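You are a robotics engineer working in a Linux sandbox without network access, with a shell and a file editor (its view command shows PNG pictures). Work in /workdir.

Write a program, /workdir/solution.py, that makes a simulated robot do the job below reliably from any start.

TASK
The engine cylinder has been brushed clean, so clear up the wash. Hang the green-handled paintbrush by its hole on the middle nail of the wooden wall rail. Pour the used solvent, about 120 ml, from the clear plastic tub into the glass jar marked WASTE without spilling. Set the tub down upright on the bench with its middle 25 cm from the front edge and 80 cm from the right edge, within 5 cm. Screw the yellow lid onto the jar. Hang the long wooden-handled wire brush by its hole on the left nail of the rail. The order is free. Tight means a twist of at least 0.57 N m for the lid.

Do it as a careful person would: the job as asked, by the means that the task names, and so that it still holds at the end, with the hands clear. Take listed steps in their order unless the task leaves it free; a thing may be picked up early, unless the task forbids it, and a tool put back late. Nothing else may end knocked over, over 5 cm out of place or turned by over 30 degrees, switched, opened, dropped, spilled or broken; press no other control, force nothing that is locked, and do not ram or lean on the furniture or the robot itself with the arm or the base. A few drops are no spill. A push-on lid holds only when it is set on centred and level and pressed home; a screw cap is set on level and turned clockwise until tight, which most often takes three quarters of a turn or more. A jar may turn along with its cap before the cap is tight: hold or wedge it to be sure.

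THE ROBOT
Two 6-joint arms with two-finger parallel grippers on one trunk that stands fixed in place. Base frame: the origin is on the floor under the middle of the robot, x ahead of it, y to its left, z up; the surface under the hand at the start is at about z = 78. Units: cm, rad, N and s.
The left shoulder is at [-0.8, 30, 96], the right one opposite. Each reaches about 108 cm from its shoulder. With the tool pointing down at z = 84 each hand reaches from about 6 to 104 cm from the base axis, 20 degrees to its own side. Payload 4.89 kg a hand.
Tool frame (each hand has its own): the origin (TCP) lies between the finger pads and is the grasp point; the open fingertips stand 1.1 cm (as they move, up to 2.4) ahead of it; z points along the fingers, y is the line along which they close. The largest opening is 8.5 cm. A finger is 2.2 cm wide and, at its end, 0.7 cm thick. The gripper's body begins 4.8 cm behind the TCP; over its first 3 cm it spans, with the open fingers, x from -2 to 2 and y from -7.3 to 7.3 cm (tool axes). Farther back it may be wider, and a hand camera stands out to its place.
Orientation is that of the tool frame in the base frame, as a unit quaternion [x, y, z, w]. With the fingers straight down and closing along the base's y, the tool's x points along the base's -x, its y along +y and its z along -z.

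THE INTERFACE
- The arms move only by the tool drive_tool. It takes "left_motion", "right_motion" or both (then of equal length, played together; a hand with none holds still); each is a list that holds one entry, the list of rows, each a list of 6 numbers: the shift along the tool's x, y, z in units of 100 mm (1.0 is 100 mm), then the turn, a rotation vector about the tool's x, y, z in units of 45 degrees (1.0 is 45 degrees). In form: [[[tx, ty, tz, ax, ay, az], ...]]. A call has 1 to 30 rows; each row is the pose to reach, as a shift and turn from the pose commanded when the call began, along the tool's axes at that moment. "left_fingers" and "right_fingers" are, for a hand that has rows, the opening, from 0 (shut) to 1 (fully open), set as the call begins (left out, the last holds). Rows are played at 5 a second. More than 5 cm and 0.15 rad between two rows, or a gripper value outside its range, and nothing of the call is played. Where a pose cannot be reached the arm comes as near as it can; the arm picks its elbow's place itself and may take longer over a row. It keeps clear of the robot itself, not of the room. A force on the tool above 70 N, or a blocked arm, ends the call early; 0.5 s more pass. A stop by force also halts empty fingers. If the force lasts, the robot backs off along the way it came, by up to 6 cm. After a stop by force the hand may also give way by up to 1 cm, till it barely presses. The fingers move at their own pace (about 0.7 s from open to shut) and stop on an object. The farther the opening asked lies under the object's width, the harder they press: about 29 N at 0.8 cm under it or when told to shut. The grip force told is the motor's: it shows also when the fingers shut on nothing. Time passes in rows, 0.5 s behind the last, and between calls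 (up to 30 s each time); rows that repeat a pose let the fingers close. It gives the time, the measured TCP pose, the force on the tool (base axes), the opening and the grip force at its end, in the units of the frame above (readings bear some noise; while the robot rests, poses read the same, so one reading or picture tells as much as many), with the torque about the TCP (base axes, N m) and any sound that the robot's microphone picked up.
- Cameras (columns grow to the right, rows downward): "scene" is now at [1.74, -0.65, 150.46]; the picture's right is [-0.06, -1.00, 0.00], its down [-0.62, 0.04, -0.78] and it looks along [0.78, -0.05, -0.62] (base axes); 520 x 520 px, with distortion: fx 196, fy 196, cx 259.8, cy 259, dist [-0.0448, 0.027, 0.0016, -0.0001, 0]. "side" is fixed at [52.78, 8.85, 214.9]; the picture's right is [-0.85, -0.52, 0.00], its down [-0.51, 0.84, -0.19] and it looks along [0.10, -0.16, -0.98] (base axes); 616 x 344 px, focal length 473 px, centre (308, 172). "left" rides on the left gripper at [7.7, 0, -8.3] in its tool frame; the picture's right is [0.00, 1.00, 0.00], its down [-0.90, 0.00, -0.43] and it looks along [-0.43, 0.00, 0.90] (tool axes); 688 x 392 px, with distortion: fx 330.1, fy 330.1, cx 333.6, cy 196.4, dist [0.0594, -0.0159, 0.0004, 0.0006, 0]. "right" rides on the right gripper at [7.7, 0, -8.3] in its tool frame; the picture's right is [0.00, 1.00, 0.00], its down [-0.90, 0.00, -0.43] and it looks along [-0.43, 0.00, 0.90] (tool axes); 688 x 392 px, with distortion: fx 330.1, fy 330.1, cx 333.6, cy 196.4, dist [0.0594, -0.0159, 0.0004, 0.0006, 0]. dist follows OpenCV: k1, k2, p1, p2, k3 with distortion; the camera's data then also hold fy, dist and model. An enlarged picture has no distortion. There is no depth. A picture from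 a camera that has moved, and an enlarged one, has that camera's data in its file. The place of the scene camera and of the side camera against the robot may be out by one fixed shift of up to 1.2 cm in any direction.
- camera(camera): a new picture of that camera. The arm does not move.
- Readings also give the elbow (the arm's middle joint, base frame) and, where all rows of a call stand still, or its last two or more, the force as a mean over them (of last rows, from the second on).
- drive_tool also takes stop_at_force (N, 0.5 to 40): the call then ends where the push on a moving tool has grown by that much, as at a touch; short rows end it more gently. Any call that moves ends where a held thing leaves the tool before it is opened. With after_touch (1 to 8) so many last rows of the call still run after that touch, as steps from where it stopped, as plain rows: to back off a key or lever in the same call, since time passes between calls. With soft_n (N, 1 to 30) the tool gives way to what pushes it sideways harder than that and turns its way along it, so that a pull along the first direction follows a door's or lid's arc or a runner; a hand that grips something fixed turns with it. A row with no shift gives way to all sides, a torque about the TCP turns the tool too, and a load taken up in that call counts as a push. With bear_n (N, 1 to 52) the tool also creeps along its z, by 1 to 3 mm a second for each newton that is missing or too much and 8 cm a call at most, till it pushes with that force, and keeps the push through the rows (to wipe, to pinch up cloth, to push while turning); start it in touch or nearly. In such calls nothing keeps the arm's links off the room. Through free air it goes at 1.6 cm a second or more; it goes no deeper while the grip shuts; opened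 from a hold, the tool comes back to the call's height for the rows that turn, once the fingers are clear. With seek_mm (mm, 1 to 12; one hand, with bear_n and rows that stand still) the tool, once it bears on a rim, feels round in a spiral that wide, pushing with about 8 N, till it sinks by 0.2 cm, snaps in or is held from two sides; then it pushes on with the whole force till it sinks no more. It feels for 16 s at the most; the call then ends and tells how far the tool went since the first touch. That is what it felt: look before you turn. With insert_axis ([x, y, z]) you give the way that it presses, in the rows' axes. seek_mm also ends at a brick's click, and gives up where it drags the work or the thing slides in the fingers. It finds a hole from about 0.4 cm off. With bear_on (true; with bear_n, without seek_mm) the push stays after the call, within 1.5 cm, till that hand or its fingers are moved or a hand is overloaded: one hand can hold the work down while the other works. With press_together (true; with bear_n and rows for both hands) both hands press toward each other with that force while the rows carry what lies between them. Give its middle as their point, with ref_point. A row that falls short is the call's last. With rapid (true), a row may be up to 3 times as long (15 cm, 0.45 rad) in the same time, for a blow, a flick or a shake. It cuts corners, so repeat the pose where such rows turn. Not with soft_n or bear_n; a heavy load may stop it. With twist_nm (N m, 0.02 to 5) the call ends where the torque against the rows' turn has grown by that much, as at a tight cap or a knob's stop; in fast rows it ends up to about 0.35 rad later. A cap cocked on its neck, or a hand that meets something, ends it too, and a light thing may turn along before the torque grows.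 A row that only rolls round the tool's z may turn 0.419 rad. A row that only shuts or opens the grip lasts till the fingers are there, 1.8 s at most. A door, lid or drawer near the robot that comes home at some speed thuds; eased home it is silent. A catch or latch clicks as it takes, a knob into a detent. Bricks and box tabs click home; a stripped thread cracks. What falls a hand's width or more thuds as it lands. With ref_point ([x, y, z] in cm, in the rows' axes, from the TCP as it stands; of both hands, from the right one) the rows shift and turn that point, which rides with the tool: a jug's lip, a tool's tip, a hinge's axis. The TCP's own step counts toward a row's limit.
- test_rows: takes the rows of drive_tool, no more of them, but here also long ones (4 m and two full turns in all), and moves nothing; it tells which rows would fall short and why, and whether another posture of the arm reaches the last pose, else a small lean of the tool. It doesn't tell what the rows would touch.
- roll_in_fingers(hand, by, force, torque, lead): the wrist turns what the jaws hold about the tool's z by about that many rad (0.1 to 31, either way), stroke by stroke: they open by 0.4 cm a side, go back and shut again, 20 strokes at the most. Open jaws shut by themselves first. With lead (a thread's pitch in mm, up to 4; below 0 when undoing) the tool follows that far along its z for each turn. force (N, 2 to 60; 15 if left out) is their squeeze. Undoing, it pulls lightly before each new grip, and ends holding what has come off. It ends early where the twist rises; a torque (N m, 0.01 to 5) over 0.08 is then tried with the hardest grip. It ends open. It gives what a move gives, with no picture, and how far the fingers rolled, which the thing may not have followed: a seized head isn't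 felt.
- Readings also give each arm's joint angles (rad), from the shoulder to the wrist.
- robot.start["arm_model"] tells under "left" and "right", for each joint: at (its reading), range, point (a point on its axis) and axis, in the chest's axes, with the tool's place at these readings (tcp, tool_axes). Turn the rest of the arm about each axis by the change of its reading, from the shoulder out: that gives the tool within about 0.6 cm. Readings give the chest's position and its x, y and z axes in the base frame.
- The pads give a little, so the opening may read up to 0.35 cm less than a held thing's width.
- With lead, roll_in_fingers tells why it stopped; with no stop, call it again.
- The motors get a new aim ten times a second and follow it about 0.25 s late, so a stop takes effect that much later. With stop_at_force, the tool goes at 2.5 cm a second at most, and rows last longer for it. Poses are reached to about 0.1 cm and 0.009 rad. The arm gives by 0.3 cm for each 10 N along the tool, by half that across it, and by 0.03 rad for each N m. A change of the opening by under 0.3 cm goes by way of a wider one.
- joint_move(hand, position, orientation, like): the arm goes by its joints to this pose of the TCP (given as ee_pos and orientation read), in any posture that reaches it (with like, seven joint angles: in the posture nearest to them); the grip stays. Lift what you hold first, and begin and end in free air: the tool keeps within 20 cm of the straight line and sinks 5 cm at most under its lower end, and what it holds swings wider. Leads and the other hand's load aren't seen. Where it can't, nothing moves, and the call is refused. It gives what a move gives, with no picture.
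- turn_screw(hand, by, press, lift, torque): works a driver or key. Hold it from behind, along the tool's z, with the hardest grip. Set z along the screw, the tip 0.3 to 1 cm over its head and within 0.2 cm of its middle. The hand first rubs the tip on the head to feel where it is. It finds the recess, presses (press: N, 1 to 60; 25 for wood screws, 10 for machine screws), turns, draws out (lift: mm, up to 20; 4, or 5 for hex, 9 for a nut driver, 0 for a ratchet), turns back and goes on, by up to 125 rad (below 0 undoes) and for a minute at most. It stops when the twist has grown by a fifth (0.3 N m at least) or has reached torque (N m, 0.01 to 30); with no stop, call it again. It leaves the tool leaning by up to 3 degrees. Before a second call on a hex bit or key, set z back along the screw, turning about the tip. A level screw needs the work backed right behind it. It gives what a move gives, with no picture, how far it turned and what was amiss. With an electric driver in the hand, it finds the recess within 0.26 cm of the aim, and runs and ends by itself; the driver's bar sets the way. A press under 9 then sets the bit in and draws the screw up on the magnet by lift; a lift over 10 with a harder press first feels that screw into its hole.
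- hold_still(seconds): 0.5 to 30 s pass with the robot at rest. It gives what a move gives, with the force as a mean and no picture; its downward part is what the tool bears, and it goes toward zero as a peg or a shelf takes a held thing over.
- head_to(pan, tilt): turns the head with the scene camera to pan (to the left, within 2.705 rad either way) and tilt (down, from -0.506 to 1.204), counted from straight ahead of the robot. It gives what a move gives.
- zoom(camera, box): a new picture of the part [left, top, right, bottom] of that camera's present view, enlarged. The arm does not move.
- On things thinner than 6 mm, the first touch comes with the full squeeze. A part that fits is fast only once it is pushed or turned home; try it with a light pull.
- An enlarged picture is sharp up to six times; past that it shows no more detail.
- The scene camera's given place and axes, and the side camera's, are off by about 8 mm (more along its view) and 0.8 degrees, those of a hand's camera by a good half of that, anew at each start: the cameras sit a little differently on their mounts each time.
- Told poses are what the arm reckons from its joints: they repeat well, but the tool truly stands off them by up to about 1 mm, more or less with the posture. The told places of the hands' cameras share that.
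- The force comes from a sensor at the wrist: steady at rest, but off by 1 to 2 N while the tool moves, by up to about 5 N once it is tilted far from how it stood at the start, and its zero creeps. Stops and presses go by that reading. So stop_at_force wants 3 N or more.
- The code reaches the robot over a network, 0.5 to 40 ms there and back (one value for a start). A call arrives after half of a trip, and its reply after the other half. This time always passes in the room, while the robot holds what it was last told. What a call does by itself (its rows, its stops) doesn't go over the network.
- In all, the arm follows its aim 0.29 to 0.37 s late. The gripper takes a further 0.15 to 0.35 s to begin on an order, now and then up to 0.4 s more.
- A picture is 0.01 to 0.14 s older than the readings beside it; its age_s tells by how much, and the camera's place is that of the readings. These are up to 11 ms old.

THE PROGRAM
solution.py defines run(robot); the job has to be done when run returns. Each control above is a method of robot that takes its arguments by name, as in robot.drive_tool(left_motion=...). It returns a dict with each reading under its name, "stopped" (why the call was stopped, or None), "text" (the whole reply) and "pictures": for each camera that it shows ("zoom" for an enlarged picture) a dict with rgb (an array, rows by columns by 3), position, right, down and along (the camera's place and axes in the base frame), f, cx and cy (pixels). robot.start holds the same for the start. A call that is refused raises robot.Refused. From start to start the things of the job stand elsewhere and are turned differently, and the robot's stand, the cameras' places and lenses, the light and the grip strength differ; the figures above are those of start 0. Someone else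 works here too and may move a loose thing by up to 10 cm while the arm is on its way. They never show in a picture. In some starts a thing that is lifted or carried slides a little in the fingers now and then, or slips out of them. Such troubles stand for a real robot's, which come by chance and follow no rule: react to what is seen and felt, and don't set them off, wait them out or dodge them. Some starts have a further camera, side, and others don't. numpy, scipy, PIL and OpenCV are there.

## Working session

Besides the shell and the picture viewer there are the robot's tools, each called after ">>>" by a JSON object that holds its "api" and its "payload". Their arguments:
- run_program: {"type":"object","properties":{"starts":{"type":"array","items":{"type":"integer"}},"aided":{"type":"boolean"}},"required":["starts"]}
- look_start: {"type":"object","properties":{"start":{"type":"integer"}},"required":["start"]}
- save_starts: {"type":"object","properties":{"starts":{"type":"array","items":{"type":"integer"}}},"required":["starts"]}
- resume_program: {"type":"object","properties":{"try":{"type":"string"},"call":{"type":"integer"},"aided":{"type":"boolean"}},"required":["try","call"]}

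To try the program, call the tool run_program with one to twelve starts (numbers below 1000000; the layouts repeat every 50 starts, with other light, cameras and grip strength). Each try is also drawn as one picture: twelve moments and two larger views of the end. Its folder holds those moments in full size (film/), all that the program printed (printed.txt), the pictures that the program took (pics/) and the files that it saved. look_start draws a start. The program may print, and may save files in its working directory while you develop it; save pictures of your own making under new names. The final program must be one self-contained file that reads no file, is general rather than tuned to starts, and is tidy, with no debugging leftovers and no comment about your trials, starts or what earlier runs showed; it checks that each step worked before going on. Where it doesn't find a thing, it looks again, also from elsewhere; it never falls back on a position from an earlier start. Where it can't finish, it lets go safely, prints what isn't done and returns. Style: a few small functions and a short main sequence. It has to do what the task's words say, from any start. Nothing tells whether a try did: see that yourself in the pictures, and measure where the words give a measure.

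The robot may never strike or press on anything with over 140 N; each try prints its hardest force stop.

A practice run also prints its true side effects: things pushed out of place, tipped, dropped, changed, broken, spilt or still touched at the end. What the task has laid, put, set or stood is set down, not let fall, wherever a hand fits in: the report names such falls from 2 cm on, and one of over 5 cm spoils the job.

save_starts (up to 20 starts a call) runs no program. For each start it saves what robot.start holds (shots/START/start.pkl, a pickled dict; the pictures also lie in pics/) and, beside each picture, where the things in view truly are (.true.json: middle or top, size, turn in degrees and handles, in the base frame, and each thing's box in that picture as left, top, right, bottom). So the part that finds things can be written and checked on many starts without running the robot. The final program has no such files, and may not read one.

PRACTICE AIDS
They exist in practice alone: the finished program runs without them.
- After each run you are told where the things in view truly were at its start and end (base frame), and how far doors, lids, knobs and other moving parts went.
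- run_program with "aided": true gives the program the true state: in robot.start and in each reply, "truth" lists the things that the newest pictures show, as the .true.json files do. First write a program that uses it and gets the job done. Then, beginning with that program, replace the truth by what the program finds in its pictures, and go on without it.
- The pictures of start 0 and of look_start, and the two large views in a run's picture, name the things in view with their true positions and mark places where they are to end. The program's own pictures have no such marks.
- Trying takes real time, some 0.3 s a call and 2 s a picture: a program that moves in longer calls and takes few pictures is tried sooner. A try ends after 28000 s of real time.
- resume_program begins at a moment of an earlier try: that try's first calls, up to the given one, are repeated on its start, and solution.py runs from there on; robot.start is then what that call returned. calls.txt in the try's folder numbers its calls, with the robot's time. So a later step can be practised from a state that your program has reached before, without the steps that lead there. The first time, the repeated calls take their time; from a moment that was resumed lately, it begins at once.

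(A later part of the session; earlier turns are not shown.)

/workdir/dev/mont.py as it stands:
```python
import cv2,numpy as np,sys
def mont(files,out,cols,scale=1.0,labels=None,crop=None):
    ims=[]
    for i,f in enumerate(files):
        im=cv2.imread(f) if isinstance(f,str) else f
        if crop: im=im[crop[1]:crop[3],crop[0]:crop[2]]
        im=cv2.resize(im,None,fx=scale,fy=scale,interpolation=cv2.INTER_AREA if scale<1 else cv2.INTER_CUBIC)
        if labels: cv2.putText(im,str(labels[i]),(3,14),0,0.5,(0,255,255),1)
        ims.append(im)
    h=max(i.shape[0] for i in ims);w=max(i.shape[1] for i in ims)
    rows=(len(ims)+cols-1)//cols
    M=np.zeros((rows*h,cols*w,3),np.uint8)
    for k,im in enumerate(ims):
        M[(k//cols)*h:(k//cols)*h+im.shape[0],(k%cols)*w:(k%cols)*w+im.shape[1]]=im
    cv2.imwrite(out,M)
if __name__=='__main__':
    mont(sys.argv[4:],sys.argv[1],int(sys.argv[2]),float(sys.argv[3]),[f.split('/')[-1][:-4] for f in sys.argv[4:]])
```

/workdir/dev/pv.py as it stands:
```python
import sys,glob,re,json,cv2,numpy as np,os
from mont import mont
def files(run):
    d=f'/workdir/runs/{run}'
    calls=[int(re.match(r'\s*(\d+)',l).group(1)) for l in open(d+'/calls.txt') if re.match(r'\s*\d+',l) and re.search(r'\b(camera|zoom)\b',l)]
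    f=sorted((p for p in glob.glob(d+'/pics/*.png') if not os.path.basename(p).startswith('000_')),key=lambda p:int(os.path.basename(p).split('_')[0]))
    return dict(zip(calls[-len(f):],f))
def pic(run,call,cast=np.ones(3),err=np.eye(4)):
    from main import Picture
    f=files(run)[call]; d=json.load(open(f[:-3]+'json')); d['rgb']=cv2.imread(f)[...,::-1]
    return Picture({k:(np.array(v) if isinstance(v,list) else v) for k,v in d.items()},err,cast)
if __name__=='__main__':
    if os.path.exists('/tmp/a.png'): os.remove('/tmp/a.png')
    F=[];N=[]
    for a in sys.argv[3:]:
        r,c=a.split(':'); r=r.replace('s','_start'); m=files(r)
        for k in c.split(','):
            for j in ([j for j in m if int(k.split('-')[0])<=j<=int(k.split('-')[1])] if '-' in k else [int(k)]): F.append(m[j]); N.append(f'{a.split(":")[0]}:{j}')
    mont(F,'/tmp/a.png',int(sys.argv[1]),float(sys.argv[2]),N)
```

```bash
cd /workdir/dev; sed -n 800,1200p main.py; cat dbg.py; cat mk.sh ev.sh f.sh rs.sh
```

```text
    lift = JAR_MOUTH - JAR_RING + np.interp(tilt, [0, 45, 80], [8.5, 5.2, 2.4])
    return shift(at(jar)) @ turn(Z * bearing) @ shift(-0.8, 0, lift) @ turn(Y * rad(tilt)) @ inv(TUB_LIP)


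def best_pour(arm, jar):
    """The slack and bearing of the way of pouring that leaves the arm and the tub the most room."""
    def slack(bearing):
        load = apply(inv(TUB_GRIP), TUB_CORNERS)
        return min(arm.slack(pouring(jar, bearing, tilt) @ TUB_GRIP, load) for tilt in range(0, FULL_TILT + 1, 10))

    return max((slack(bearing), bearing) for bearing in rad(np.arange(0, 360, 10)))


def take_tub(arm, seen):
    def grip(place):
        ends = [place @ turn(Z * angle) @ TUB_GRIP for angle in (0, np.pi)]
        return max(ends, key=lambda T: min(arm.slack(T), 1) * 20 - T[0, 3])

    approach(arm, TUB, seen)
    take(arm, grip(approach(arm, TUB, seen, lambda place: shift(12 * Z) @ grip(place))), 3.2, 0.12, 1.2)


def tub_slide(arm):
    """How far the held tub has slid down the fingers, judged by the solvent's level on its far wall."""
    wall = arm.pose @ inv(TUB_GRIP) @ pose([1.5, 4.4, -SOLVENT_LEVEL - 1.5], Y, X)
    tint = olive(arm.look().flatten(wall, 3.5, 10)).mean(1)
    steps = np.convolve(tint, [1] * 8 + [-1] * 8, "valid") / 8
    DEBUG(steps.max(), (np.argmax(steps) - 12) / 10)
    return max(np.argmax(steps) - 12, 0) / 10 if steps.max() > 0.25 else 0


def pour(arm, seen):
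    def ready(jar):
        return shift(3 * Z) @ pouring(jar, best_pour(arm, jar)[1], 0) @ TUB_GRIP

    if not track(arm, JAR, seen, lambda jar: shift(14 * Z) @ ready(jar)) or not track(arm, JAR, seen, ready):
        raise Failed("the jar is no longer where it was")
    slack, bearing = best_pour(arm, seen[JAR])
    if slack < 0:
        raise Failed("there is no room to pour")
    arm.travel(shift(3 * Z) @ pouring(seen[JAR], bearing, 0) @ TUB_GRIP)
    slide = tub_slide(arm)
    if slide > 2.3:
        raise Failed("the tub has slid too far in the fingers")
    path = [pouring(seen[JAR], bearing, tilt) @ TUB_GRIP @ shift(-slide * Z) for tilt in range(FULL_TILT + 1)]
    arm.line(path[0], 1)
    stopped = arm.drive(path[:POURING[0]:3]) or arm.drive([path[tilt] for tilt in POURING] + path[-1:] * 20)
    reached = np.argmin([norm(rotvec(inv(arm.aim) @ T)) for T in path])
    seen["poured"] = reached > FULL_TILT - 3
    back = [shift(2 * Z) @ T for T in path[reached:0:-4] + path[:1]]
    arm.follow(between(arm.aim, back[0], 1) + back)
    if stopped:
        raise Failed(f"the pour was cut short ({stopped})")


def stand_tub(arm, seen):
    """Sets the held tub on its place, turned so that it and the hand keep clear of the other things."""
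    places = [shift(seen["tub's place"] + TUB_HEIGHT * Z) @ turn(Z * yaw) for yaw in rad(np.arange(0, 360, 30))]
    seen[TUB] = max(places, key=lambda place: room(arm, place @ TUB_GRIP, TUB, seen, apply(place, TUB_CORNERS)))
    put(arm, seen[TUB] @ TUB_GRIP)


def empty_tub(arms, seen):
    arm = arms[0]
    if not seen.get("poured"):
        approach(arm, JAR, seen)
        take_tub(arm, seen)
        pour(arm, seen)
        stand_tub(arm, seen)
    tub = approach(arm, TUB, seen)
    seen["poured"] = np.median(olive(arm.look().flatten(shift(-5 * Z) @ tub, 2.5, 4))) < 0.85
    if not seen["poured"]:
        raise Failed("there is solvent left in the tub")


def check_tub(arms, seen):
    """Makes sure that the tub stands on its place, and sets it there again if it does not."""
    arm = arms[0]
    if norm((at(approach(arm, TUB, seen)) - seen["tub's place"])[:2]) > 3:
        take_tub(arm, seen)
        stand_tub(arm, seen)
        raise Failed("it stood off its place")


# ---------------------------------------------------------------- closing the jar

# The lid is as wide as the open hand, so the fingers slide onto it from one side, and turn it by pressing on its top.
LID_GRIP = shift(1.1, 0, 0)
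SLANT_GRIP = shift(0.9, 0, -0.4) @ turn(-Y * rad(43))
TIPPING = pose(4.8 * Z, -Z, X) @ turn(Y * rad(76))
SNUG, TIGHT, FIRM = 0.2, 0.57, 0.78    # N m: the twist of a lid that is run down, the one asked for, the one to aim at


def lid_frame(arm, middle, roll=0):
    """A pose in the middle of the lid's top, with z down."""
    return arm.rolled(pose(middle, -Z, X), roll)


def lid_grip(arm, seen, hold):
    """A pose of the hand, at hold in a lid frame, that keeps clear of the other things."""
    grips = [lid_frame(arm, at(seen[LID]), roll) @ hold for roll in sorted(rad(np.arange(-160, 161, 20)), key=abs)]
    return max(grips, key=lambda grip: room(arm, grip, LID, seen))


def take_lid(arm, seen, hold):
    grip = lid_grip(arm, seen, hold)
    take(arm, grip, OPEN, 7.5, 8.7, 1.4 * unit((at(grip) - at(seen[LID])) * [1, 1, 0]))


def upside_down(picture, lid):
    """Whether the lid shows the shade along the inside of its rim."""
    light, radius = picture.flatten(lid, 4, 10)[..., 1], np.hypot(*grid(4, 10))
    DEBUG(np.median(light[np.abs(radius - 3.75) < 0.25]) / np.median(light[radius < 2.5]))
    return np.median(light[np.abs(radius - 3.75) < 0.25]) < 0.87 * np.median(light[radius < 2.5])


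def turn_over(arm, seen):
    """Takes the lid from aslant and stands it on its edge, leaning so that it tips onto its other face."""
    arm.hop(shift(14 * Z) @ lid_grip(arm, seen, SLANT_GRIP))
    take_lid(arm, seen, SLANT_GRIP)
    seen[LID] = free_place(arm, LID, seen, TIPPING)
    put(arm, seen[LID] @ TIPPING)


def lid_slide(arm):
    """How far the held lid sits from its proper place along the tool's x, judged by its near edge."""
    underside = arm.pose @ shift(LID_RADIUS - LID_GRIP[0, 3], 0, 1.4)
    strip = tinged_yellow(arm.look().flatten(underside, 1.5, 40))[50:71].mean(0)
    return (np.argmax(strip < 0.5) - 60) / 40


def set_lid(arm, seen):
    """Picks the lid up and seats it on the jar's neck."""
    def seat(jar):
        return lid_frame(arm, [*jar[:2, 3], BENCH + LID_SEAT]) @ LID_GRIP

    approach(arm, JAR, seen)
    approach(arm, LID, seen, lambda _: shift(16 * Z) @ lid_grip(arm, seen, LID_GRIP))
    if upside_down(arm.look(), seen[LID]):
        turn_over(arm, seen)
        raise Failed("it lay upside down")
    take_lid(arm, seen, LID_GRIP)
    if not track(arm, JAR, seen, lambda jar: seat(jar) @ shift(-6, 0, -11)):
        raise Failed("the jar is no longer where it was")
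    slide = lid_slide(arm)
    DEBUG(slide, apply(inv(arm.pose), TRUTH['lid']['centre']) + [1.1, 0, -0.7] if TRUTH else '')
    if abs(slide) > 1:
        raise Failed("the lid has shifted in the fingers")
    seated = seat(seen[JAR]) @ shift(-slide * X)
    arm.line(shift(2.2 * Z) @ seated, 1.5)
    touched = arm.feel(shift(-1 * Z) @ seated, 4, 0.12)
    if arm.pose[2, 3] > seated[2, 3] + 0.4:
        arm.drive([arm.aim] * 3, bear_n=4, seek_mm=8)
        arm.aim = placed(arm.aim, at(arm.pose))
    if not touched or arm.pose[2, 3] > seated[2, 3] + 0.4:
        raise Failed("the lid did not go over the neck")
    seen[LID_ON_JAR] = arm.pose @ shift(slide * X) @ inv(LID_GRIP)
    arm.grip(OPEN)
    arm.withdraw(arm.aim @ shift(2.8 * X))
    release(arm, OPEN)


def check_seat(arm, seen, lid):
    """Feels whether the lid is down over the neck; one that rides on the rim is laid back on the bench."""
    arm.hop(shift(3.5 * Z) @ lid, 5.5)
    rides_high = arm.feel(shift(2.35 * Z) @ lid, 5, 0.15)
    arm.withdraw(shift(3.5 * Z) @ lid)
    if rides_high:
        grip = lid_frame(arm, at(lid)) @ LID_GRIP
        take(arm, grip, OPEN, 7.5, 8.7, 1.4 * grip[:3, 0])
        put(arm, lid_grip(arm, seen, LID_GRIP))
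        raise Failed("it sat askew on the neck")


def bear_down(arm, rest, push):
    """Nudges the hand until it pushes straight down with so many newtons."""
    for _ in range(14):
        excess = arm.force - rest - push * Z
        if abs(excess[2]) < 3.5 and norm(excess[:2]) < 7:
            return
        arm.drive(between(arm.aim, shift(np.clip(excess * [0.008, 0.008, 0.025], -0.7, 0.7)) @ arm.aim, 0.2))


def wedge(arm, jar, distance):
    """The pose of an open hand that has a distance to go till both its fingertips lie against the jar's side."""
    out = arm.outward(at(jar))
    return pose([*jar[:2, 3], BENCH + 8.8] - (3.7 + distance) * out, np.tan(rad(52)) * out - Z, -Z)


def steady(arm, jar):
    """Wedges the jar between the open fingers and keeps pushing."""
    arm.line(wedge(arm, jar, 1.5), 1)
    if not arm.feel(wedge(arm, jar, -1), 4, 0.15):
        raise Failed("the fingers did not meet the jar")
    arm.drive([arm.aim] * 10, bear_n=7, bear_on=True, insert_axis=list(arm.outward(at(jar)) @ arm.aim[:3, :3]))


def tighten(arm, lid, helper=None):
    """Turns the lid clockwise under two fingertips until it is firm or slips; gives the greatest twist it took."""
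    start = shift(3.5 * Z) @ lid
    arm.hop(start, 5.5)
    rest, no_twist = arm.force, arm.moment[2]
    if not arm.feel(shift(Z) @ lid, 6, 0.15):
        raise Failed("the fingers did not meet the lid")
    if helper:
        bear_down(arm, rest, 59)
        steady(helper, lid)
    twists, turned = [SNUG if helper else 0], 0
    while turned < (0.7 if helper else 5.6) and max(twists) < FIRM:
        push, step = (30, 0.2) if max(twists) < SNUG else (59, 0.04)
        bear_down(arm, rest, push)
        arm.drive([arm.aim @ turn(Z * step * part) for part in (0.5, 1)])
        turned += step
        twists.append(arm.moment[2] - no_twist)
        if max(twists[:-5], default=0) > max(SNUG, max(twists) - 0.04):
            break
    if helper:
        helper.withdraw(wedge(helper, lid, 6))
    arm.withdraw(placed(arm.aim, at(start)))
    arm.grip(OPEN)
    DEBUG(turned, np.array(twists[-14:]))
    return max(twists)


def close_jar(arms, seen):
    right, left = arms
    if LID_ON_JAR not in seen or not track(right, LID_ON_JAR, seen, grip=OPEN):
        set_lid(right, seen)
    lid = lid_frame(right, at(approach(right, LID_ON_JAR, seen)), -2.9)
    check_seat(right, seen, lid)
    twist = tighten(right, lid)
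    if SNUG < twist < FIRM - 0.08:
        lid = approach(right, LID_ON_JAR, seen)
        lid = pose(at(lid), -Z, left.outward(at(lid))) @ turn(-0.3 * Z)
        right.hop(shift(12 * Z) @ lid)
        left.hop(wedge(left, lid, 8), OPEN)
        twist = max(twist, tighten(right, lid, left))
        left.park()
    if twist < TIGHT + 0.05:
        raise Failed(f"the lid took a twist of only {twist:.2f} N m")


# ---------------------------------------------------------------- the job

def survey(arms, seen):
    """Calibrates the hand cameras, and finds the lid, the jar, the tub's place, the rail and the wire brush."""
    right, left = arms
    for arm in (left, right):
        arm.park()
        grey = np.median(arm.look().rgb[:250] * arm.cast, axis=(0, 1))
        arm.cast = grey / grey.mean()
    calibrate(right, seen)
    edge = -bench_edge(right, np.array([64, -45, BENCH]), -Y, X)
    approach(right, JAR, seen)
    right.park()
    calibrate(left, seen)
    front = -bench_edge(left, np.array([50, 12, BENCH]), -X, -Y)
    seen["tub's place"] = np.array([front + 25, edge + 80, BENCH])
    seen["rail"] = find_rail(left)
    DEBUG(seen["rail"], seen["tub's place"])
    find_brush(arms[::-1], WOODEN_STOCK, seen).park()


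def recover(arm):
    """Backs away from the wall, puts back what the hand still holds, and parks."""
    for _ in range(3):
        try:
            if arm.aim[0, 2] > 0.7 and arm.aim[0, 3] > 80:
                arm.line(shift(-15 * X) @ arm.aim, 1)
            if arm.taken_at is not None:
                arm.grip(0)
                if arm.gap > 0.12:
                    put(arm, arm.taken_at)
                arm.taken_at = None
            arm.park()
            return
        except (Failed, arm.robot.Refused) as trouble:
            print(f"Could not clear the {arm.side} hand: {trouble}")


def attempt(what, step, arms, *args):
    """Tries a step again and again; tells whether it worked."""
    for _ in range(14):
        try:
            step(arms, *args)
            return True
        except (Failed, arms[0].robot.Refused) as trouble:
            print(f"Trouble with {what}: {trouble}")
            for arm in arms:
                recover(arm)
    return False


def run(robot):
    arms, seen = (Arm(robot, "right"), Arm(robot, "left")), {}
    ready = attempt("looking around", survey, arms, seen)
    paintbrush = ready and attempt("the paintbrush", hang, arms, seen, PAINTBRUSH)
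    wire_brush = ready and attempt("the wire brush", hang, arms, seen, WIRE_BRUSH)
    solvent = paintbrush and attempt("the solvent", empty_tub, arms, seen)
    lid = solvent and attempt("the lid", close_jar, arms, seen)
    tub = solvent and attempt("the tub", check_tub, arms, seen)
    for arm in reversed(arms):
        recover(arm)
    results = {"hanging the paintbrush": paintbrush, "hanging the wire brush": wire_brush,
               "pouring the solvent": solvent, "screwing the lid on": lid, "setting the tub down": tub}
    undone = [what for what, done in results.items() if not done]
    print("Not done: " + ", ".join(undone) if undone else "The wash is cleared up.")

# ---- debug harness
import time as _time
np.set_printoptions(precision=2,suppress=True,linewidth=200)
_LOG=[]; _P={}; TRUTH={}; OFFSET=np.zeros(3); _N=[0]
def note(*a): _LOG.append(f'[{_N[0]}] '+' '.join(f'{v:.2f}' if isinstance(v,(float,np.floating)) else str(v) for v in a))
import sys as _sys
_last=[None]
def DEBUG(*a):
    n=_sys._getframe(1).f_code.co_name
    if n=='locate': _last[0]=a
    else: note('#',n,*a)
_print=print
def print(*a): note('PRINT',*a); _print(*[str(v)[:150] for v in a])
class _Robot:
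    def __init__(s,r): s._r=r; s.start=r.start; s.Refused=r.Refused
    def __getattr__(s,n):
        def f(**k):
            _N[0]+=1
            r=getattr(s._r,n)(**k)
            if 'left_ee_pos' in r:
                for sd in ('left','right'): _P[sd]=shift(r[sd+'_ee_pos'])@turn(Rotation.from_quat(r[sd+'_orientation']).as_rotvec())
            for t in r.get('truth') or []:
                o=TRUTH.get(t['name'])
                if t['name']=='lid' and t['size'][0]<7: continue
                if o and 'centre' in t and norm(np.subtract(t['centre'],o['centre']))>0.8:
                    note('~',t['name'],t['centre'],t['yaw'],t.get('tilt'),*[('inhand',apply(inv(P),t['centre'])) for P in _P.values() if norm(at(P)-t['centre'])<12])
                TRUTH[t['name']]=t
            if n=='drive_tool':
                side='left' if 'left_motion' in k else 'right'
                extra=[l[:200] for l in r['text'].split('\n') if 'joints allow' not in l and not l.startswith(('left_','right_','chest','head','t:','hardest'))]
                note('  .',side[0],len(k[side+'_motion'][0]),'t',r['t'],r[side+'_ee_pos'],'F',r[side+'_wrist_force'],'Mz',r[side+'_moment'][2],'gap',r[side+'_finger_gap'],r[side+'_finger_force'],*(['!!']+extra if extra else []))
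            return r
        return f
_NAMES={'lid on the jar':('lid',0),'lid':('lid',0),'jar':('waste jar',0),'tub':('wash tub',0),'paintbrush':('pale bristled brush',-3.5),'wire brush':('wire brush',0)}
_locate=locate
def locate(picture,thing,near,span,*a):
    r=_locate(picture,thing,near,span,*a); c,P,cs=_last[0]; n,o=_NAMES[thing.name]; t=TRUTH.get(n); e=''
    if t:
        e=apply(P,[o,0,0])[:2]-t['centre'][:2]
        if thing.symmetry>1: e=np.r_[e,(np.degrees(rotvec(P)[2])-t['yaw']-180+thing.symmetry/2)%thing.symmetry-thing.symmetry/2]
    note('locate',thing.name,span,'c',c,'ok' if r is not None else 'NONE',at(P),'err',e,*(cs if len(cs)>1 else []))
    return r
import pickle as _pk
_attempt=attempt; _THINGS={t.name:t for t in (LID,LID_ON_JAR,JAR,TUB,GREEN_HANDLE,WOODEN_STOCK)}; _S=[]
def _save():
    arms,seen=_S
    return repr(({getattr(k,'name',k):np.round(np.array(v,float),5).tolist() for k,v in seen.items()},[(a.mount_error.round(6).tolist(),a.cast.tolist()) for a in arms]))
def attempt(what,step,arms,seen,*a):
    _S[:]=arms,seen; open('state.txt','a').write(f'{_N[0]} {what}|{_save()}\n'); note('STEP',what)
    return _attempt(what,step,arms,seen,*a)
def restore(robot,state):
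    robot.start['pictures']={s:robot.camera(camera=s)['pictures'][s] for s in ('left','right')}
    robot.start.update({k:v for k,v in robot.hold_still(seconds=0.5).items() if k!='pictures'})
    arms=Arm(robot,'right'),Arm(robot,'left')
    for a,(m,c) in zip(arms,state[1]): a.mount_error,a.cast=np.array(m),np.array(c)
    return arms,{_THINGS.get(k,k):np.array(v) for k,v in state[0].items()}
_run=run
def run(robot):
    for t in robot.start.get('truth') or []:
        TRUTH[t['name']]=t
        if t['name']=='wash bench': OFFSET[:]=np.array(t['top'])-[62.2,0,78]
    t0=_time.process_time()
    try: _run(_Robot(robot))
    finally:
        note('cpu',_time.process_time()-t0); open('log.txt','w').write('\n'.join(_LOG)+'\n')
#!/bin/bash
grep -v '^ *DEBUG(' /workdir/dev/main.py > /workdir/solution.py; python3 -m py_compile /workdir/solution.py && grep -c -E 'DEBUG|TRUTH' /workdir/solution.py
#!/bin/bash
# events: troubles with context
grep -B${2:-3} -E 'PRINT (Trouble|Could)' /workdir/runs/${1/s/_start}/log.txt | sed 's/locate //; s/  */ /g; s/stopped in row [0-9]* (.* hand): //; s/the force on the tool changed by as much.*/touch/; s/; the commanded.*//; s/(.inhand., array(/h/; s/,//g; s/ Mz [-0-9.]*//; s/PRINT Trouble with/!/; s/the [a-z]* arm did not get through//' | grep -v '^--' | cut -c1-130
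#!/bin/bash
# f.sh 034s12 from to : compact log lines of calls from..to
awk -F'[][]' -v a=$2 -v b=$3 '$2>=a&&$2<=b' /workdir/runs/${1/s/_start}/log.txt | sed 's/locate //; s/  */ /g; s/stopped in row [0-9]* ([a-z]* hand): //; s/the force on the tool changed by as much.*/touch/; s/; the commanded.*//; s/(.inhand., array(/h/; s/))$//; s/,//g; s/ Mz [-0-9.]*//; s/ t [0-9.]*//; s/PRINT Trouble with/!/; s/the [a-z]* arm did not get through//; s/the held thing left the tool/LEFT/' | cut -c1-${4:-120}
#!/bin/bash
# rs.sh 033s5 'the lid' 'python statements using arms, seen'
st=$(grep -m1 " $2|" /workdir/runs/${1/s/_start}/state.txt)
cd /workdir/dev
{ cat main.py; printf 'def run(robot):\n    arms,seen=restore(robot,%s)\n' "${st#*|}"; echo "$3" | sed 's/^/    /'; echo '    for a in arms[::-1]: recover(a)'; cat dbg.py; } > ../solution.py
echo "step began at call ${st%% *}"
```

```bash
cd /workdir/dev; ./ev.sh 061s210 6 | head -70; ls /workdir/runs/061_start210 /workdir/runs/061_start210/film; ls /workdir/runs/061_start210/pics | tr '\n' ' '
```

```text
[128] . l 4 t 301.00 [46.42 30.1 80.89] F [-0.1 -1.0 -0.4] gap 2.00 33.50
[129] . l 9 t 303.40 [46.37 30.12 83.86] F [-0.3 -0.8 -2.2] gap 2.00 33.80
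[130] . l 13 t 306.70 [46.33 30.11 103.95] F [-0.8 -0.7 -2.0] gap 2.00 33.40
[131] . l 30 t 313.40 [54.38 26.51 103.96] F [-0.8 -0.4 -1.4] gap 2.00 33.60
[132] . l 27 t 319.40 [60.0 24.02 103.95] F [-0.8 -0.5 -2.1] gap 2.00 33.70
[133] . l 23 t 322.10 [65.54 18.55 113.89] F [-2.0 -0.7 -1.9] gap 0.00 20.20 !! heard: thud the held thing left the tool
[133] ! the wire brush:  (the held thing left the tool
[155] . l 6 t 383.80 [77.65 38.13 107.76] F [-0.6 -0.1 0.0] gap 8.53 0.20
[156] . l 3 t 385.10 [77.65 38.13 107.77] F [-0.3 -0.1 0.1] gap 8.53 0.10
[157] wire brush 13 c 0.86 ok [81.17 28.5 79.5 ] err 0.55 0.65 0.86
[159] . l 30 t 394.10 [81.28 27.92 90.34] F [-0.4 0.5 0.0] gap 4.53 0.10
[160] . l 11 t 396.90 [81.63 26.68 88.28] F [-0.4 -0.1 -0.6] gap 4.53 0.10
[161] . l 17 t 399.90 [81.78 26.7 83.93] F [-0.3 0.0 0.5] gap 4.55 0.10 !! touch
[161] ! the wire brush: the fingers met something on their way down
[173] . l 22 t 437.10 [77.56 38.29 107.38] F [-0.6 0.5 0.0] gap 8.53 0.10
[174] . l 3 t 438.30 [77.67 38.18 107.81] F [0.0 -0.3 -0.5] gap 8.53 0.10
[175] wire brush 13 c 0.86 ok [81.17 28.5 79.5 ] err 0.55 0.66 0.86
[177] . l 30 t 447.00 [81.32 27.9 90.41] F [-0.2 0.0 0.3] gap 4.53 0.20
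[178] . l 11 t 449.80 [81.69 26.66 88.37] F [-0.5 -0.4 -0.1] gap 4.53 0.00
[179] . l 17 t 452.90 [81.78 26.69 83.93] F [-1.3 -0.6 1.4] gap 4.55 0.80 !! touch
[179] ! the wire brush: the fingers met something on their way down
[191] . l 22 t 490.10 [77.52 38.31 107.41] F [-0.2 -0.7 0.2] gap 8.53 0.10
[192] . l 3 t 491.30 [77.65 38.23 107.71] F [-0.4 0.0 -0.8] gap 8.53 0.00
[193] wire brush 13 c 0.87 ok [81.2 28.49 79.5 ] err 0.56 0.66 0.87
[195] . l 30 t 500.20 [81.35 27.89 90.37] F [-0.1 -0.2 -0.2] gap 4.53 0.00
[196] . l 11 t 503.00 [81.74 26.67 88.3] F [-0.6 0.1 -0.2] gap 4.53 0.10
[197] . l 17 t 506.10 [81.84 26.7 83.92] F [-0.2 0.4 1.1] gap 4.55 0.40 !! touch
[197] ! the wire brush: the fingers met something on their way down
[209] . l 22 t 543.20 [77.54 38.3 107.35] F [-0.8 0.4 -0.5] gap 8.53 0.00
[210] . l 3 t 544.50 [77.66 38.2 107.8] F [-0.7 0.5 -0.3] gap 8.53 0.10
[211] wire brush 13 c 0.86 ok [81.18 28.55 79.5 ] err 0.55 0.66 0.86
[213] . l 30 t 553.70 [81.26 27.95 90.47] F [0.0 0.7 -0.4] gap 4.53 0.00
[214] . l 11 t 556.50 [81.72 26.71 88.38] F [-0.8 0.3 -0.1] gap 4.53 0.00
[215] . l 17 t 559.60 [81.71 26.74 83.92] F [0.0 -0.2 0.7] gap 4.55 0.30 !! touch
[215] ! the wire brush: the fingers met something on their way down
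[227] . l 22 t 596.80 [77.57 38.39 107.37] F [0.1 -0.4 -0.4] gap 8.53 0.10
[228] . l 3 t 598.00 [77.68 38.2 107.76] F [0.0 -0.2 -0.5] gap 8.53 0.10
[229] wire brush 13 c 0.86 ok [81.18 28.55 79.5 ] err 0.55 0.65 0.86
[231] . l 30 t 606.80 [81.27 27.86 90.41] F [0.1 0.2 0.1] gap 4.53 0.00
[232] . l 11 t 609.60 [81.72 26.67 88.34] F [-0.4 0.6 0.0] gap 4.53 0.10
[233] . l 17 t 612.70 [81.78 26.7 83.93] F [-1.3 -0.8 1.3] gap 4.55 0.70 !! touch
[233] ! the wire brush: the fingers met something on their way down
[245] . l 22 t 649.70 [77.62 38.35 107.43] F [0.0 -0.8 -0.5] gap 8.53 0.10
[246] . l 3 t 651.00 [77.62 38.23 107.85] F [-0.1 -0.2 -0.1] gap 8.53 0.10
[247] wire brush 13 c 0.86 ok [81.18 28.55 79.5 ] err 0.55 0.65 0.86
[249] . l 30 t 660.00 [81.25 27.95 90.38] F [0.1 0.2 -0.1] gap 4.53 0.00
[250] . l 11 t 662.90 [81.66 26.73 88.35] F [0.1 0.1 -0.5] gap 4.53 0.20
[251] . l 17 t 666.00 [81.79 26.76 83.87] F [-0.2 0.0 -0.7] gap 4.53 0.00 !! touch
[251] ! the wire brush: the fingers met something on their way down
[263] . l 22 t 703.00 [77.58 38.38 107.37] F [-0.6 0.3 -0.5] gap 8.53 0.20
[264] . l 3 t 704.20 [77.66 38.26 107.8] F [-0.3 -0.6 -0.8] gap 8.53 0.00
[265] wire brush 13 c 0.86 ok [81.18 28.55 79.5 ] err 0.55 0.65 0.86
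[267] . l 30 t 712.80 [81.28 27.95 90.43] F [-0.1 0.4 -0.2] gap 4.53 0.10
[268] . l 11 t 715.60 [81.67 26.74 88.38] F [0.1 0.0 -0.7] gap 4.53 0.00
[269] . l 17 t 718.60 [81.78 26.72 83.89] F [-0.1 0.4 0.8] gap 4.53 0.10 !! touch
[269] ! the wire brush: the fingers met something on their way down
[280] . l 29 t 750.70 [41.75 57.82 122.56] F [-0.3 -0.1 -0.8] gap 4.53 0.20
[281] . l 22 t 755.80 [77.55 38.43 107.36] F [0.1 0.0 -1.2] gap 8.53 0.00
[282] . l 3 t 757.00 [77.66 38.21 107.78] F [-0.6 0.1 -0.9] gap 8.53 0.10
[283] wire brush 13 c 0.86 ok [81.18 28.55 79.5 ] err 0.55 0.66 0.86
[285] . l 13 t 762.50 [80.37 30.47 88.37] F [-0.1 0.6 -0.3] gap 4.53 0.10
[286] . l 17 t 766.10 [80.41 30.52 82.66] F [-1.0 -0.1 1.7] gap 4.53 0.00 !! touch
[286] ! the wire brush: the fingers met something on their way down
[297] . l 22 t 800.70 [77.51 38.35 107.37] F [-0.1 -0.5 -0.1] gap 8.53 0.10
[298] . l 3 t 801.90 [77.61 38.25 107.78] F [-0.3 -0.3 -0.6] gap 8.53 0.10
[299] wire brush 13 c 0.86 ok [81.14 28.47 79.5 ] err 0.55 0.66 0.86
[301] . l 30 t 810.90 [81.23 27.84 90.44] F [0.2 0.2 0.1] gap 4.53 0.00
[302] . l 11 t 813.80 [81.72 26.65 88.37] F [0.0 -0.5 -0.1] gap 4.53 0.00
[303] . l 17 t 816.80 [81.65 26.66 83.94] F [-0.5 0.0 1.0] gap 4.55 1.00 !! touch
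[303] ! the wire brush: the fingers met something on their way down
/workdir/runs/061_start210:
calls.txt
film
film.png
log.txt
pics
printed.txt
solution.py
state.txt

/workdir/runs/061_start210/film:
00_0s.png
01_41s.png
02_78s.png
03_140s.png
04_215s.png
05_307s.png
06_425s.png
07_592s.png
08_783s.png
09_980s.png
10_1147s.png
11_1277s.png
000_left.json 000_left.png 000_right.json 000_right.png 000_scene.json 000_scene.png 000_side.json 000_side.png 003_left.json 003_left.png 005_right.json 005_right.png 009_right.json 009_right.png 013_right.json 013_right.png 015_zoom.json 015_zoom.png 018_zoom.json 018_zoom.png 022_zoom.json 022_zoom.png 025_zoom.json 025_zoom.png 029_right.json 029_right.png 032_right.json 032_right.png 036_right.json 036_right.png 043_left.json 043_left.png 046_zoom.json 046_zoom.png 049_zoom.json 049_zoom.png 053_zoom.json 053_zoom.png 056_zoom.json 056_zoom.png 060_left.json 060_left.png 064_left.json 064_left.png 068_left.json 068_left.png 072_left.json 072_left.png 079_right.json 079_right.png 081_zoom.json 081_zoom.png 083_zoom.json 083_zoom.png 089_right.json 089_right.png 093_right.json 093_right.png 096_right.json 096_right.png 111_zoom.json 111_zoom.png 113_zoom.json 113_zoom.png 115_zoom.json 115_zoom.png 117_zoom.json 117_zoom.png 125_zoom.json 125_zoom.png 133_right.json 133_right.png 138_left.json 138_left.png 140_zoom.json 140_zoom.png 143_zoom.json 143_zoom.png 149_left.json 149_left.png 154_left.json 154_left.png 173_left.json 173_left.png 175_zoom.json 175_zoom.png 177_zoom.json 177_zoom.png 183_left.json 183_left.png 186_left.json 186_left.png 190_left.json 190_left.png 193_left.json 193_left.png 194_left.json 194_left.png 204_left.json 204_left.png 206_zoom.json 206_zoom.png 209_zoom.json 209_zoom.png 213_left.json 213_left.png 214_left.json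 214_left.png 224_left.json 224_left.png 227_zoom.json 227_zoom.png 229_zoom.json 229_zoom.png 233_left.json 233_left.png 234_left.json 234_left.png 244_left.json 244_left.png 247_zoom.json 247_zoom.png 249_zoom.json 249_zoom.png 253_left.json 253_left.png 254_left.json 254_left.png 264_left.json 264_left.png 266_zoom.json 266_zoom.png 268_zoom.json 268_zoom.png 273_left.json 273_left.png 274_left.json 274_left.png 284_left.json 284_left.png 286_zoom.json 286_zoom.png 288_zoom.json 288_zoom.png 292_left.json 292_left.png 293_left.json 293_left.png 303_left.json 303_left.png 305_zoom.json 305_zoom.png 307_zoom.json 307_zoom.png 312_left.json 312_left.png 313_left.json 313_left.png 323_left.json 323_left.png 325_zoom.json 325_zoom.png 327_zoom.json 327_zoom.png 331_left.json 331_left.png 332_left.json 332_left.png 340_left.json 340_left.png 342_zoom.json 342_zoom.png 344_zoom.json 344_zoom.png 348_left.json 348_left.png 349_left.json 349_left.png 359_left.json 359_left.png 361_zoom.json 361_zoom.png 363_zoom.json 363_zoom.png 367_left.json 367_left.png 368_left.json 368_left.png 376_left.json 376_left.png 378_zoom.json 378_zoom.png 380_zoom.json 380_zoom.png 384_left.json 384_left.png 385_left.json 385_left.png 393_left.json 393_left.png 395_zoom.json 395_zoom.png 397_zoom.json 397_zoom.png 401_left.json 401_left.png 402_left.json 402_left.png 412_left.json 412_left.png 414_zoom.json 414_zoom.png 416_zoom.json 416_zoom.png 420_left.json 420_left.png 421_left.json 421_left.png 432_right.json 432_right.png 435_right.json 435_right.png 438_right.json 438_right.png 441_right.json 441_right.png 450_right.json 450_right.png 453_right.json 453_right.png 455_right.json 455_right.png 472_right.json 472_right.png 473_right.json 473_right.png 476_right.json 476_right.png 479_right.json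 479_right.png 480_right.json 480_right.png 490_right.json 490_right.png 491_right.json 491_right.png 501_right.json 501_right.png 559_right.json 559_right.png 
```

```bash
cd /workdir/dev; ./ev.sh 061s214 4 | head -90
```

```text
[122] . l 4 t 288.30 [43.54 20.69 80.9] F [0.2 0.4 0.8] gap 2.01 32.70
[123] . l 9 t 290.80 [43.5 20.73 83.9] F [0.0 0.9 -0.8] gap 2.01 33.10
[124] . l 13 t 294.10 [43.47 20.7 104.02] F [0.3 0.4 -0.8] gap 2.01 33.60
[125] . l 29 t 300.10 [59.91 23.91 103.95] F [0.5 0.2 0.1] gap 0.00 27.10 !! heard: thud the held thing left the tool
[125] ! the wire brush:  (the held thing left the tool
[170] . l 4 t 424.10 [54.13 21.42 80.89] F [1.0 -0.9 -0.1] gap 2.01 32.70
[171] . l 9 t 426.60 [54.14 21.41 83.93] F [1.1 -0.4 -1.3] gap 2.01 32.80
[172] . l 13 t 429.90 [54.11 21.44 104.03] F [0.8 -0.2 -1.5] gap 2.01 32.80
[173] . l 30 t 434.70 [55.22 21.91 104.03] F [0.8 -0.5 -0.7] gap 0.00 26.50 !! heard: thud the held thing left the tool
[173] ! the wire brush:  (the held thing left the tool
[218] . l 1 t 550.90 [54.65 21.12 80.92] F [1.0 -0.6 0.3] gap 4.52 0.20
[219] . l 4 t 553.00 [54.65 21.12 80.93] F [0.9 -0.6 0.4] gap 2.01 32.80
[220] . l 9 t 555.50 [54.65 21.12 83.96] F [1.9 -0.9 1.3] gap 0.00 23.00
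[221] . l 13 t 556.60 [54.71 21.17 85.85] F [1.8 -0.3 -0.5] gap 0.00 24.80 !! the held thing left the tool
[221] ! the wire brush:  (the held thing left the tool
[248] . l 30 t 635.10 [57.13 22.2 103.99] F [0.9 -0.5 -0.7] gap 2.01 33.30
[249] . l 30 t 641.90 [59.77 23.77 103.94] F [1.2 -0.3 -0.8] gap 2.01 33.00
[250] . l 10 t 644.60 [59.91 23.89 103.98] F [1.2 -0.1 -1.2] gap 2.01 32.50
[251] . l 23 t 647.00 [63.87 19.95 111.18] F [0.8 -2.1 -0.9] gap 0.00 26.80 !! heard: thud the held thing left the tool
[251] ! the wire brush:  (the held thing left the tool
[298] . l 4 t 781.10 [53.9 21.0 80.93] F [0.8 0.5 0.6] gap 2.01 32.70
[299] . l 9 t 783.60 [53.89 20.99 83.94] F [1.2 0.0 -1.5] gap 2.01 32.50
[300] . l 13 t 786.90 [54.23 21.0 104.04] F [1.1 -0.2 -1.7] gap 2.01 32.80
[301] . l 30 t 793.70 [56.53 22.16 103.95] F [1.1 -0.3 0.4] gap 0.00 19.10 !! heard: thud the held thing left the tool
[301] ! the wire brush:  (the held thing left the tool
[345] . l 9 t 906.60 [54.44 21.51 83.91] F [1.3 0.0 -1.5] gap 2.01 32.90
[346] . l 13 t 909.90 [54.44 21.51 104.05] F [0.8 -0.3 -1.5] gap 2.01 33.00
[347] . l 30 t 916.70 [56.77 22.47 104.02] F [1.0 0.1 -0.8] gap 2.01 32.60
[348] . l 30 t 921.90 [59.3 23.6 103.99] F [1.6 0.3 0.4] gap 0.00 23.60 !! heard: thud thud the held thing left the tool
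[348] ! the wire brush:  (the held thing left the tool
[377] . l 4 t 998.90 [58.1 7.66 80.84] F [1.0 0.1 0.4] gap 2.01 32.80
[378] . l 9 t 1001.40 [58.08 7.63 83.89] F [1.0 0.2 -1.4] gap 2.01 32.30
[379] . l 13 t 1004.70 [58.05 7.6 103.97] F [1.3 0.2 -1.1] gap 2.01 33.10
[380] . l 19 t 1009.30 [60.13 23.92 103.98] F [1.2 0.1 0.2] gap 0.00 26.00 !! heard: thud the held thing left the tool
[380] ! the wire brush:  (the held thing left the tool
[408] . l 30 t 1089.60 [40.56 -2.71 81.8] F [1.6 0.6 0.2] gap 1.41 32.30 !! touch
[409] . l 4 t 1091.70 [40.59 -2.68 81.88] F [1.9 1.3 2.1] gap 3.88 0.00
[410] . l 17 t 1095.00 [38.96 -5.51 83.0] F [1.8 0.4 -0.4] gap 3.91 0.10 !! left hand out of reach approached as far as the arm ca
[411] . l 13 t 1095.90 [38.96 -5.51 83.0] F [1.5 0.5 -0.6] gap 3.91 0.00 !! left hand out of reach approached as far as the arm ca
[411] ! the wire brush:  (a pose was out of reach)
[412] . r 5 t 1097.60 [42.08 -57.99 121.94] F [-0.3 -0.3 0.2] gap 8.51 0.10
[413] . l 13 t 1098.50 [38.96 -5.51 83.0] F [1.3 0.8 -0.7] gap 3.91 0.00 !! left hand out of reach approached as far as the arm ca
[413] PRINT Could not clear the left hand:  (a pose was out of reach)
[414] . l 13 t 1099.40 [38.96 -5.51 83.0] F [1.4 0.6 -0.3] gap 3.91 0.10 !! left hand out of reach approached as far as the arm ca
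[414] PRINT Could not clear the left hand:  (a pose was out of reach)
[415] . l 13 t 1100.30 [38.96 -5.51 83.0] F [1.8 0.2 -0.7] gap 3.91 0.00 !! left hand out of reach approached as far as the arm ca
[415] PRINT Could not clear the left hand:  (a pose was out of reach)
[442] . l 1 t 1172.30 [43.31 -2.93 80.91] F [0.6 -0.4 0.7] gap 4.52 0.00
[443] . l 4 t 1174.40 [43.31 -2.92 80.92] F [1.2 0.2 0.7] gap 2.01 33.20
[444] . l 9 t 1176.90 [43.32 -2.91 83.88] F [0.7 -0.2 -1.5] gap 2.01 33.40
[445] . l 13 t 1178.90 [43.33 -2.91 94.05] F [0.7 -0.4 -0.5] gap 0.00 27.10 !! the held thing left the tool
[445] ! the wire brush:  (the held thing left the tool
```

```bash
cd /workdir/dev; python3 pv.py 2 1 061s210:183,190,193,194; ./f.sh 061s214 400 422 260
```

```text
[400] . l 17 [69.38 9.17 81.45] F [1.5 0.5 0.7] gap 4.52 0.00
[401] . l 1 [69.38 9.17 81.46] F [1.3 0.1 0.6] gap 4.52 0.10
[402] . l 4 [69.38 9.17 81.46] F [1.2 -0.3 0.4] gap 1.41 33.50
[403] . l 9 [69.42 9.23 84.41] F [0.9 -0.2 -1.1] gap 1.41 32.70
[404] . l 12 [69.39 9.19 104.0] F [1.0 0.5 -1.3] gap 1.41 33.20
[405] . l 20 [40.57 -2.67 103.96] F [2.0 0.6 -1.5] gap 1.41 32.70
[406] . l 9 [40.59 -2.69 91.14] F [2.0 0.5 -1.0] gap 1.41 33.10
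[407] . l 16 [40.58 -2.71 84.1] F [1.8 0.7 -1.5] gap 1.41 32.80
[408] . l 30 [40.56 -2.71 81.8] F [1.6 0.6 0.2] gap 1.41 32.30 !! touch
[409] . l 4 [40.59 -2.68 81.88] F [1.9 1.3 2.1] gap 3.88 0.00
[410] . l 17 [38.96 -5.51 83.0] F [1.8 0.4 -0.4] gap 3.91 0.10 !! left hand out of reach approached as far as the arm can: row 13 (row 13: the arm would meet the other arm; short by 0.4 cm and 0.0 rad)
[411] . l 13 [38.96 -5.51 83.0] F [1.5 0.5 -0.6] gap 3.91 0.00 !! left hand out of reach approached as far as the arm can: row 1 (row 1: the arm would meet the other arm; short by 1.9 cm and 0.0 rad)
[411] ! the wire brush:  (a pose was out of reach)
[412] . r 5 [42.08 -57.99 121.94] F [-0.3 -0.3 0.2] gap 8.51 0.10
[413] . l 13 [38.96 -5.51 83.0] F [1.3 0.8 -0.7] gap 3.91 0.00 !! left hand out of reach approached as far as the arm can: row 1 (row 1: the arm would meet the other arm; short by 1.9 cm and 0.0 rad)
[413] PRINT Could not clear the left hand:  (a pose was out of reach)
[414] . l 13 [38.96 -5.51 83.0] F [1.4 0.6 -0.3] gap 3.91 0.10 !! left hand out of reach approached as far as the arm can: row 1 (row 1: the arm would meet the other arm; short by 1.9 cm and 0.0 rad)
[414] PRINT Could not clear the left hand:  (a pose was out of reach)
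[415] . l 13 [38.96 -5.51 83.0] F [1.8 0.2 -0.7] gap 3.91 0.00 !! left hand out of reach approached as far as the arm can: row 1 (row 1: the arm would meet the other arm; short by 1.9 cm and 0.0 rad)
[415] PRINT Could not clear the left hand:  (a pose was out of reach)
[416] . l 30 [78.75 8.89 129.65] F [-0.5 -4.7 -0.9] gap 3.91 0.00
[417] # hangs 0.00 0.00
[418] . l 8 [80.1 5.93 137.59] F [-0.6 -4.6 -0.8] gap 3.91 0.00
[419] # sight 0.71 1.07
[420] . l 7 [80.25 11.75 137.57] F [-0.9 -4.9 -0.7] gap 3.91 0.00
[421] # sight 0.77 1.07
[422] . l 29 [41.96 57.88 121.9] F [1.0 -0.4 0.2] gap 3.91 0.00Traceback (most recent call last):
  File "/workdir/dev/pv.py", line 18, in <module>
    for j in ([j for j in m if int(k.split('-')[0])<=j<=int(k.split('-')[1])] if '-' in k else [int(k)]): F.append(m[j]); N.append(f'{a.split(":")[0]}:{j}')
                                                                                                                   ~^^^
KeyError: 183
```

View /tmp/a.png

```text
The path /tmp/a.png does not exist. Please provide a valid path.
```

```bash
cd /workdir/dev; cat pv.py; python3 pv.py 2 1 061s210:145-160
```

```text
import sys,glob,re,json,cv2,numpy as np,os
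from mont import mont
def files(run):
    d=f'/workdir/runs/{run}'
    calls=[int(re.match(r'\s*(\d+)',l).group(1)) for l in open(d+'/calls.txt') if re.match(r'\s*\d+',l) and re.search(r'\b(camera|zoom)\b',l)]
    f=sorted((p for p in glob.glob(d+'/pics/*.png') if not os.path.basename(p).startswith('000_')),key=lambda p:int(os.path.basename(p).split('_')[0]))
    return dict(zip(calls[-len(f):],f))
def pic(run,call,cast=np.ones(3),err=np.eye(4)):
    from main import Picture
    f=files(run)[call]; d=json.load(open(f[:-3]+'json')); d['rgb']=cv2.imread(f)[...,::-1]
    return Picture({k:(np.array(v) if isinstance(v,list) else v) for k,v in d.items()},err,cast)
if __name__=='__main__':
    if os.path.exists('/tmp/a.png'): os.remove('/tmp/a.png')
    F=[];N=[]
    for a in sys.argv[3:]:
        r,c=a.split(':'); r=r.replace('s','_start'); m=files(r)
        for k in c.split(','):
            for j in ([j for j in m if int(k.split('-')[0])<=j<=int(k.split('-')[1])] if '-' in k else [int(k)]): F.append(m[j]); N.append(f'{a.split(":")[0]}:{j}')
    mont(F,'/tmp/a.png',int(sys.argv[1]),float(sys.argv[2]),N)
```

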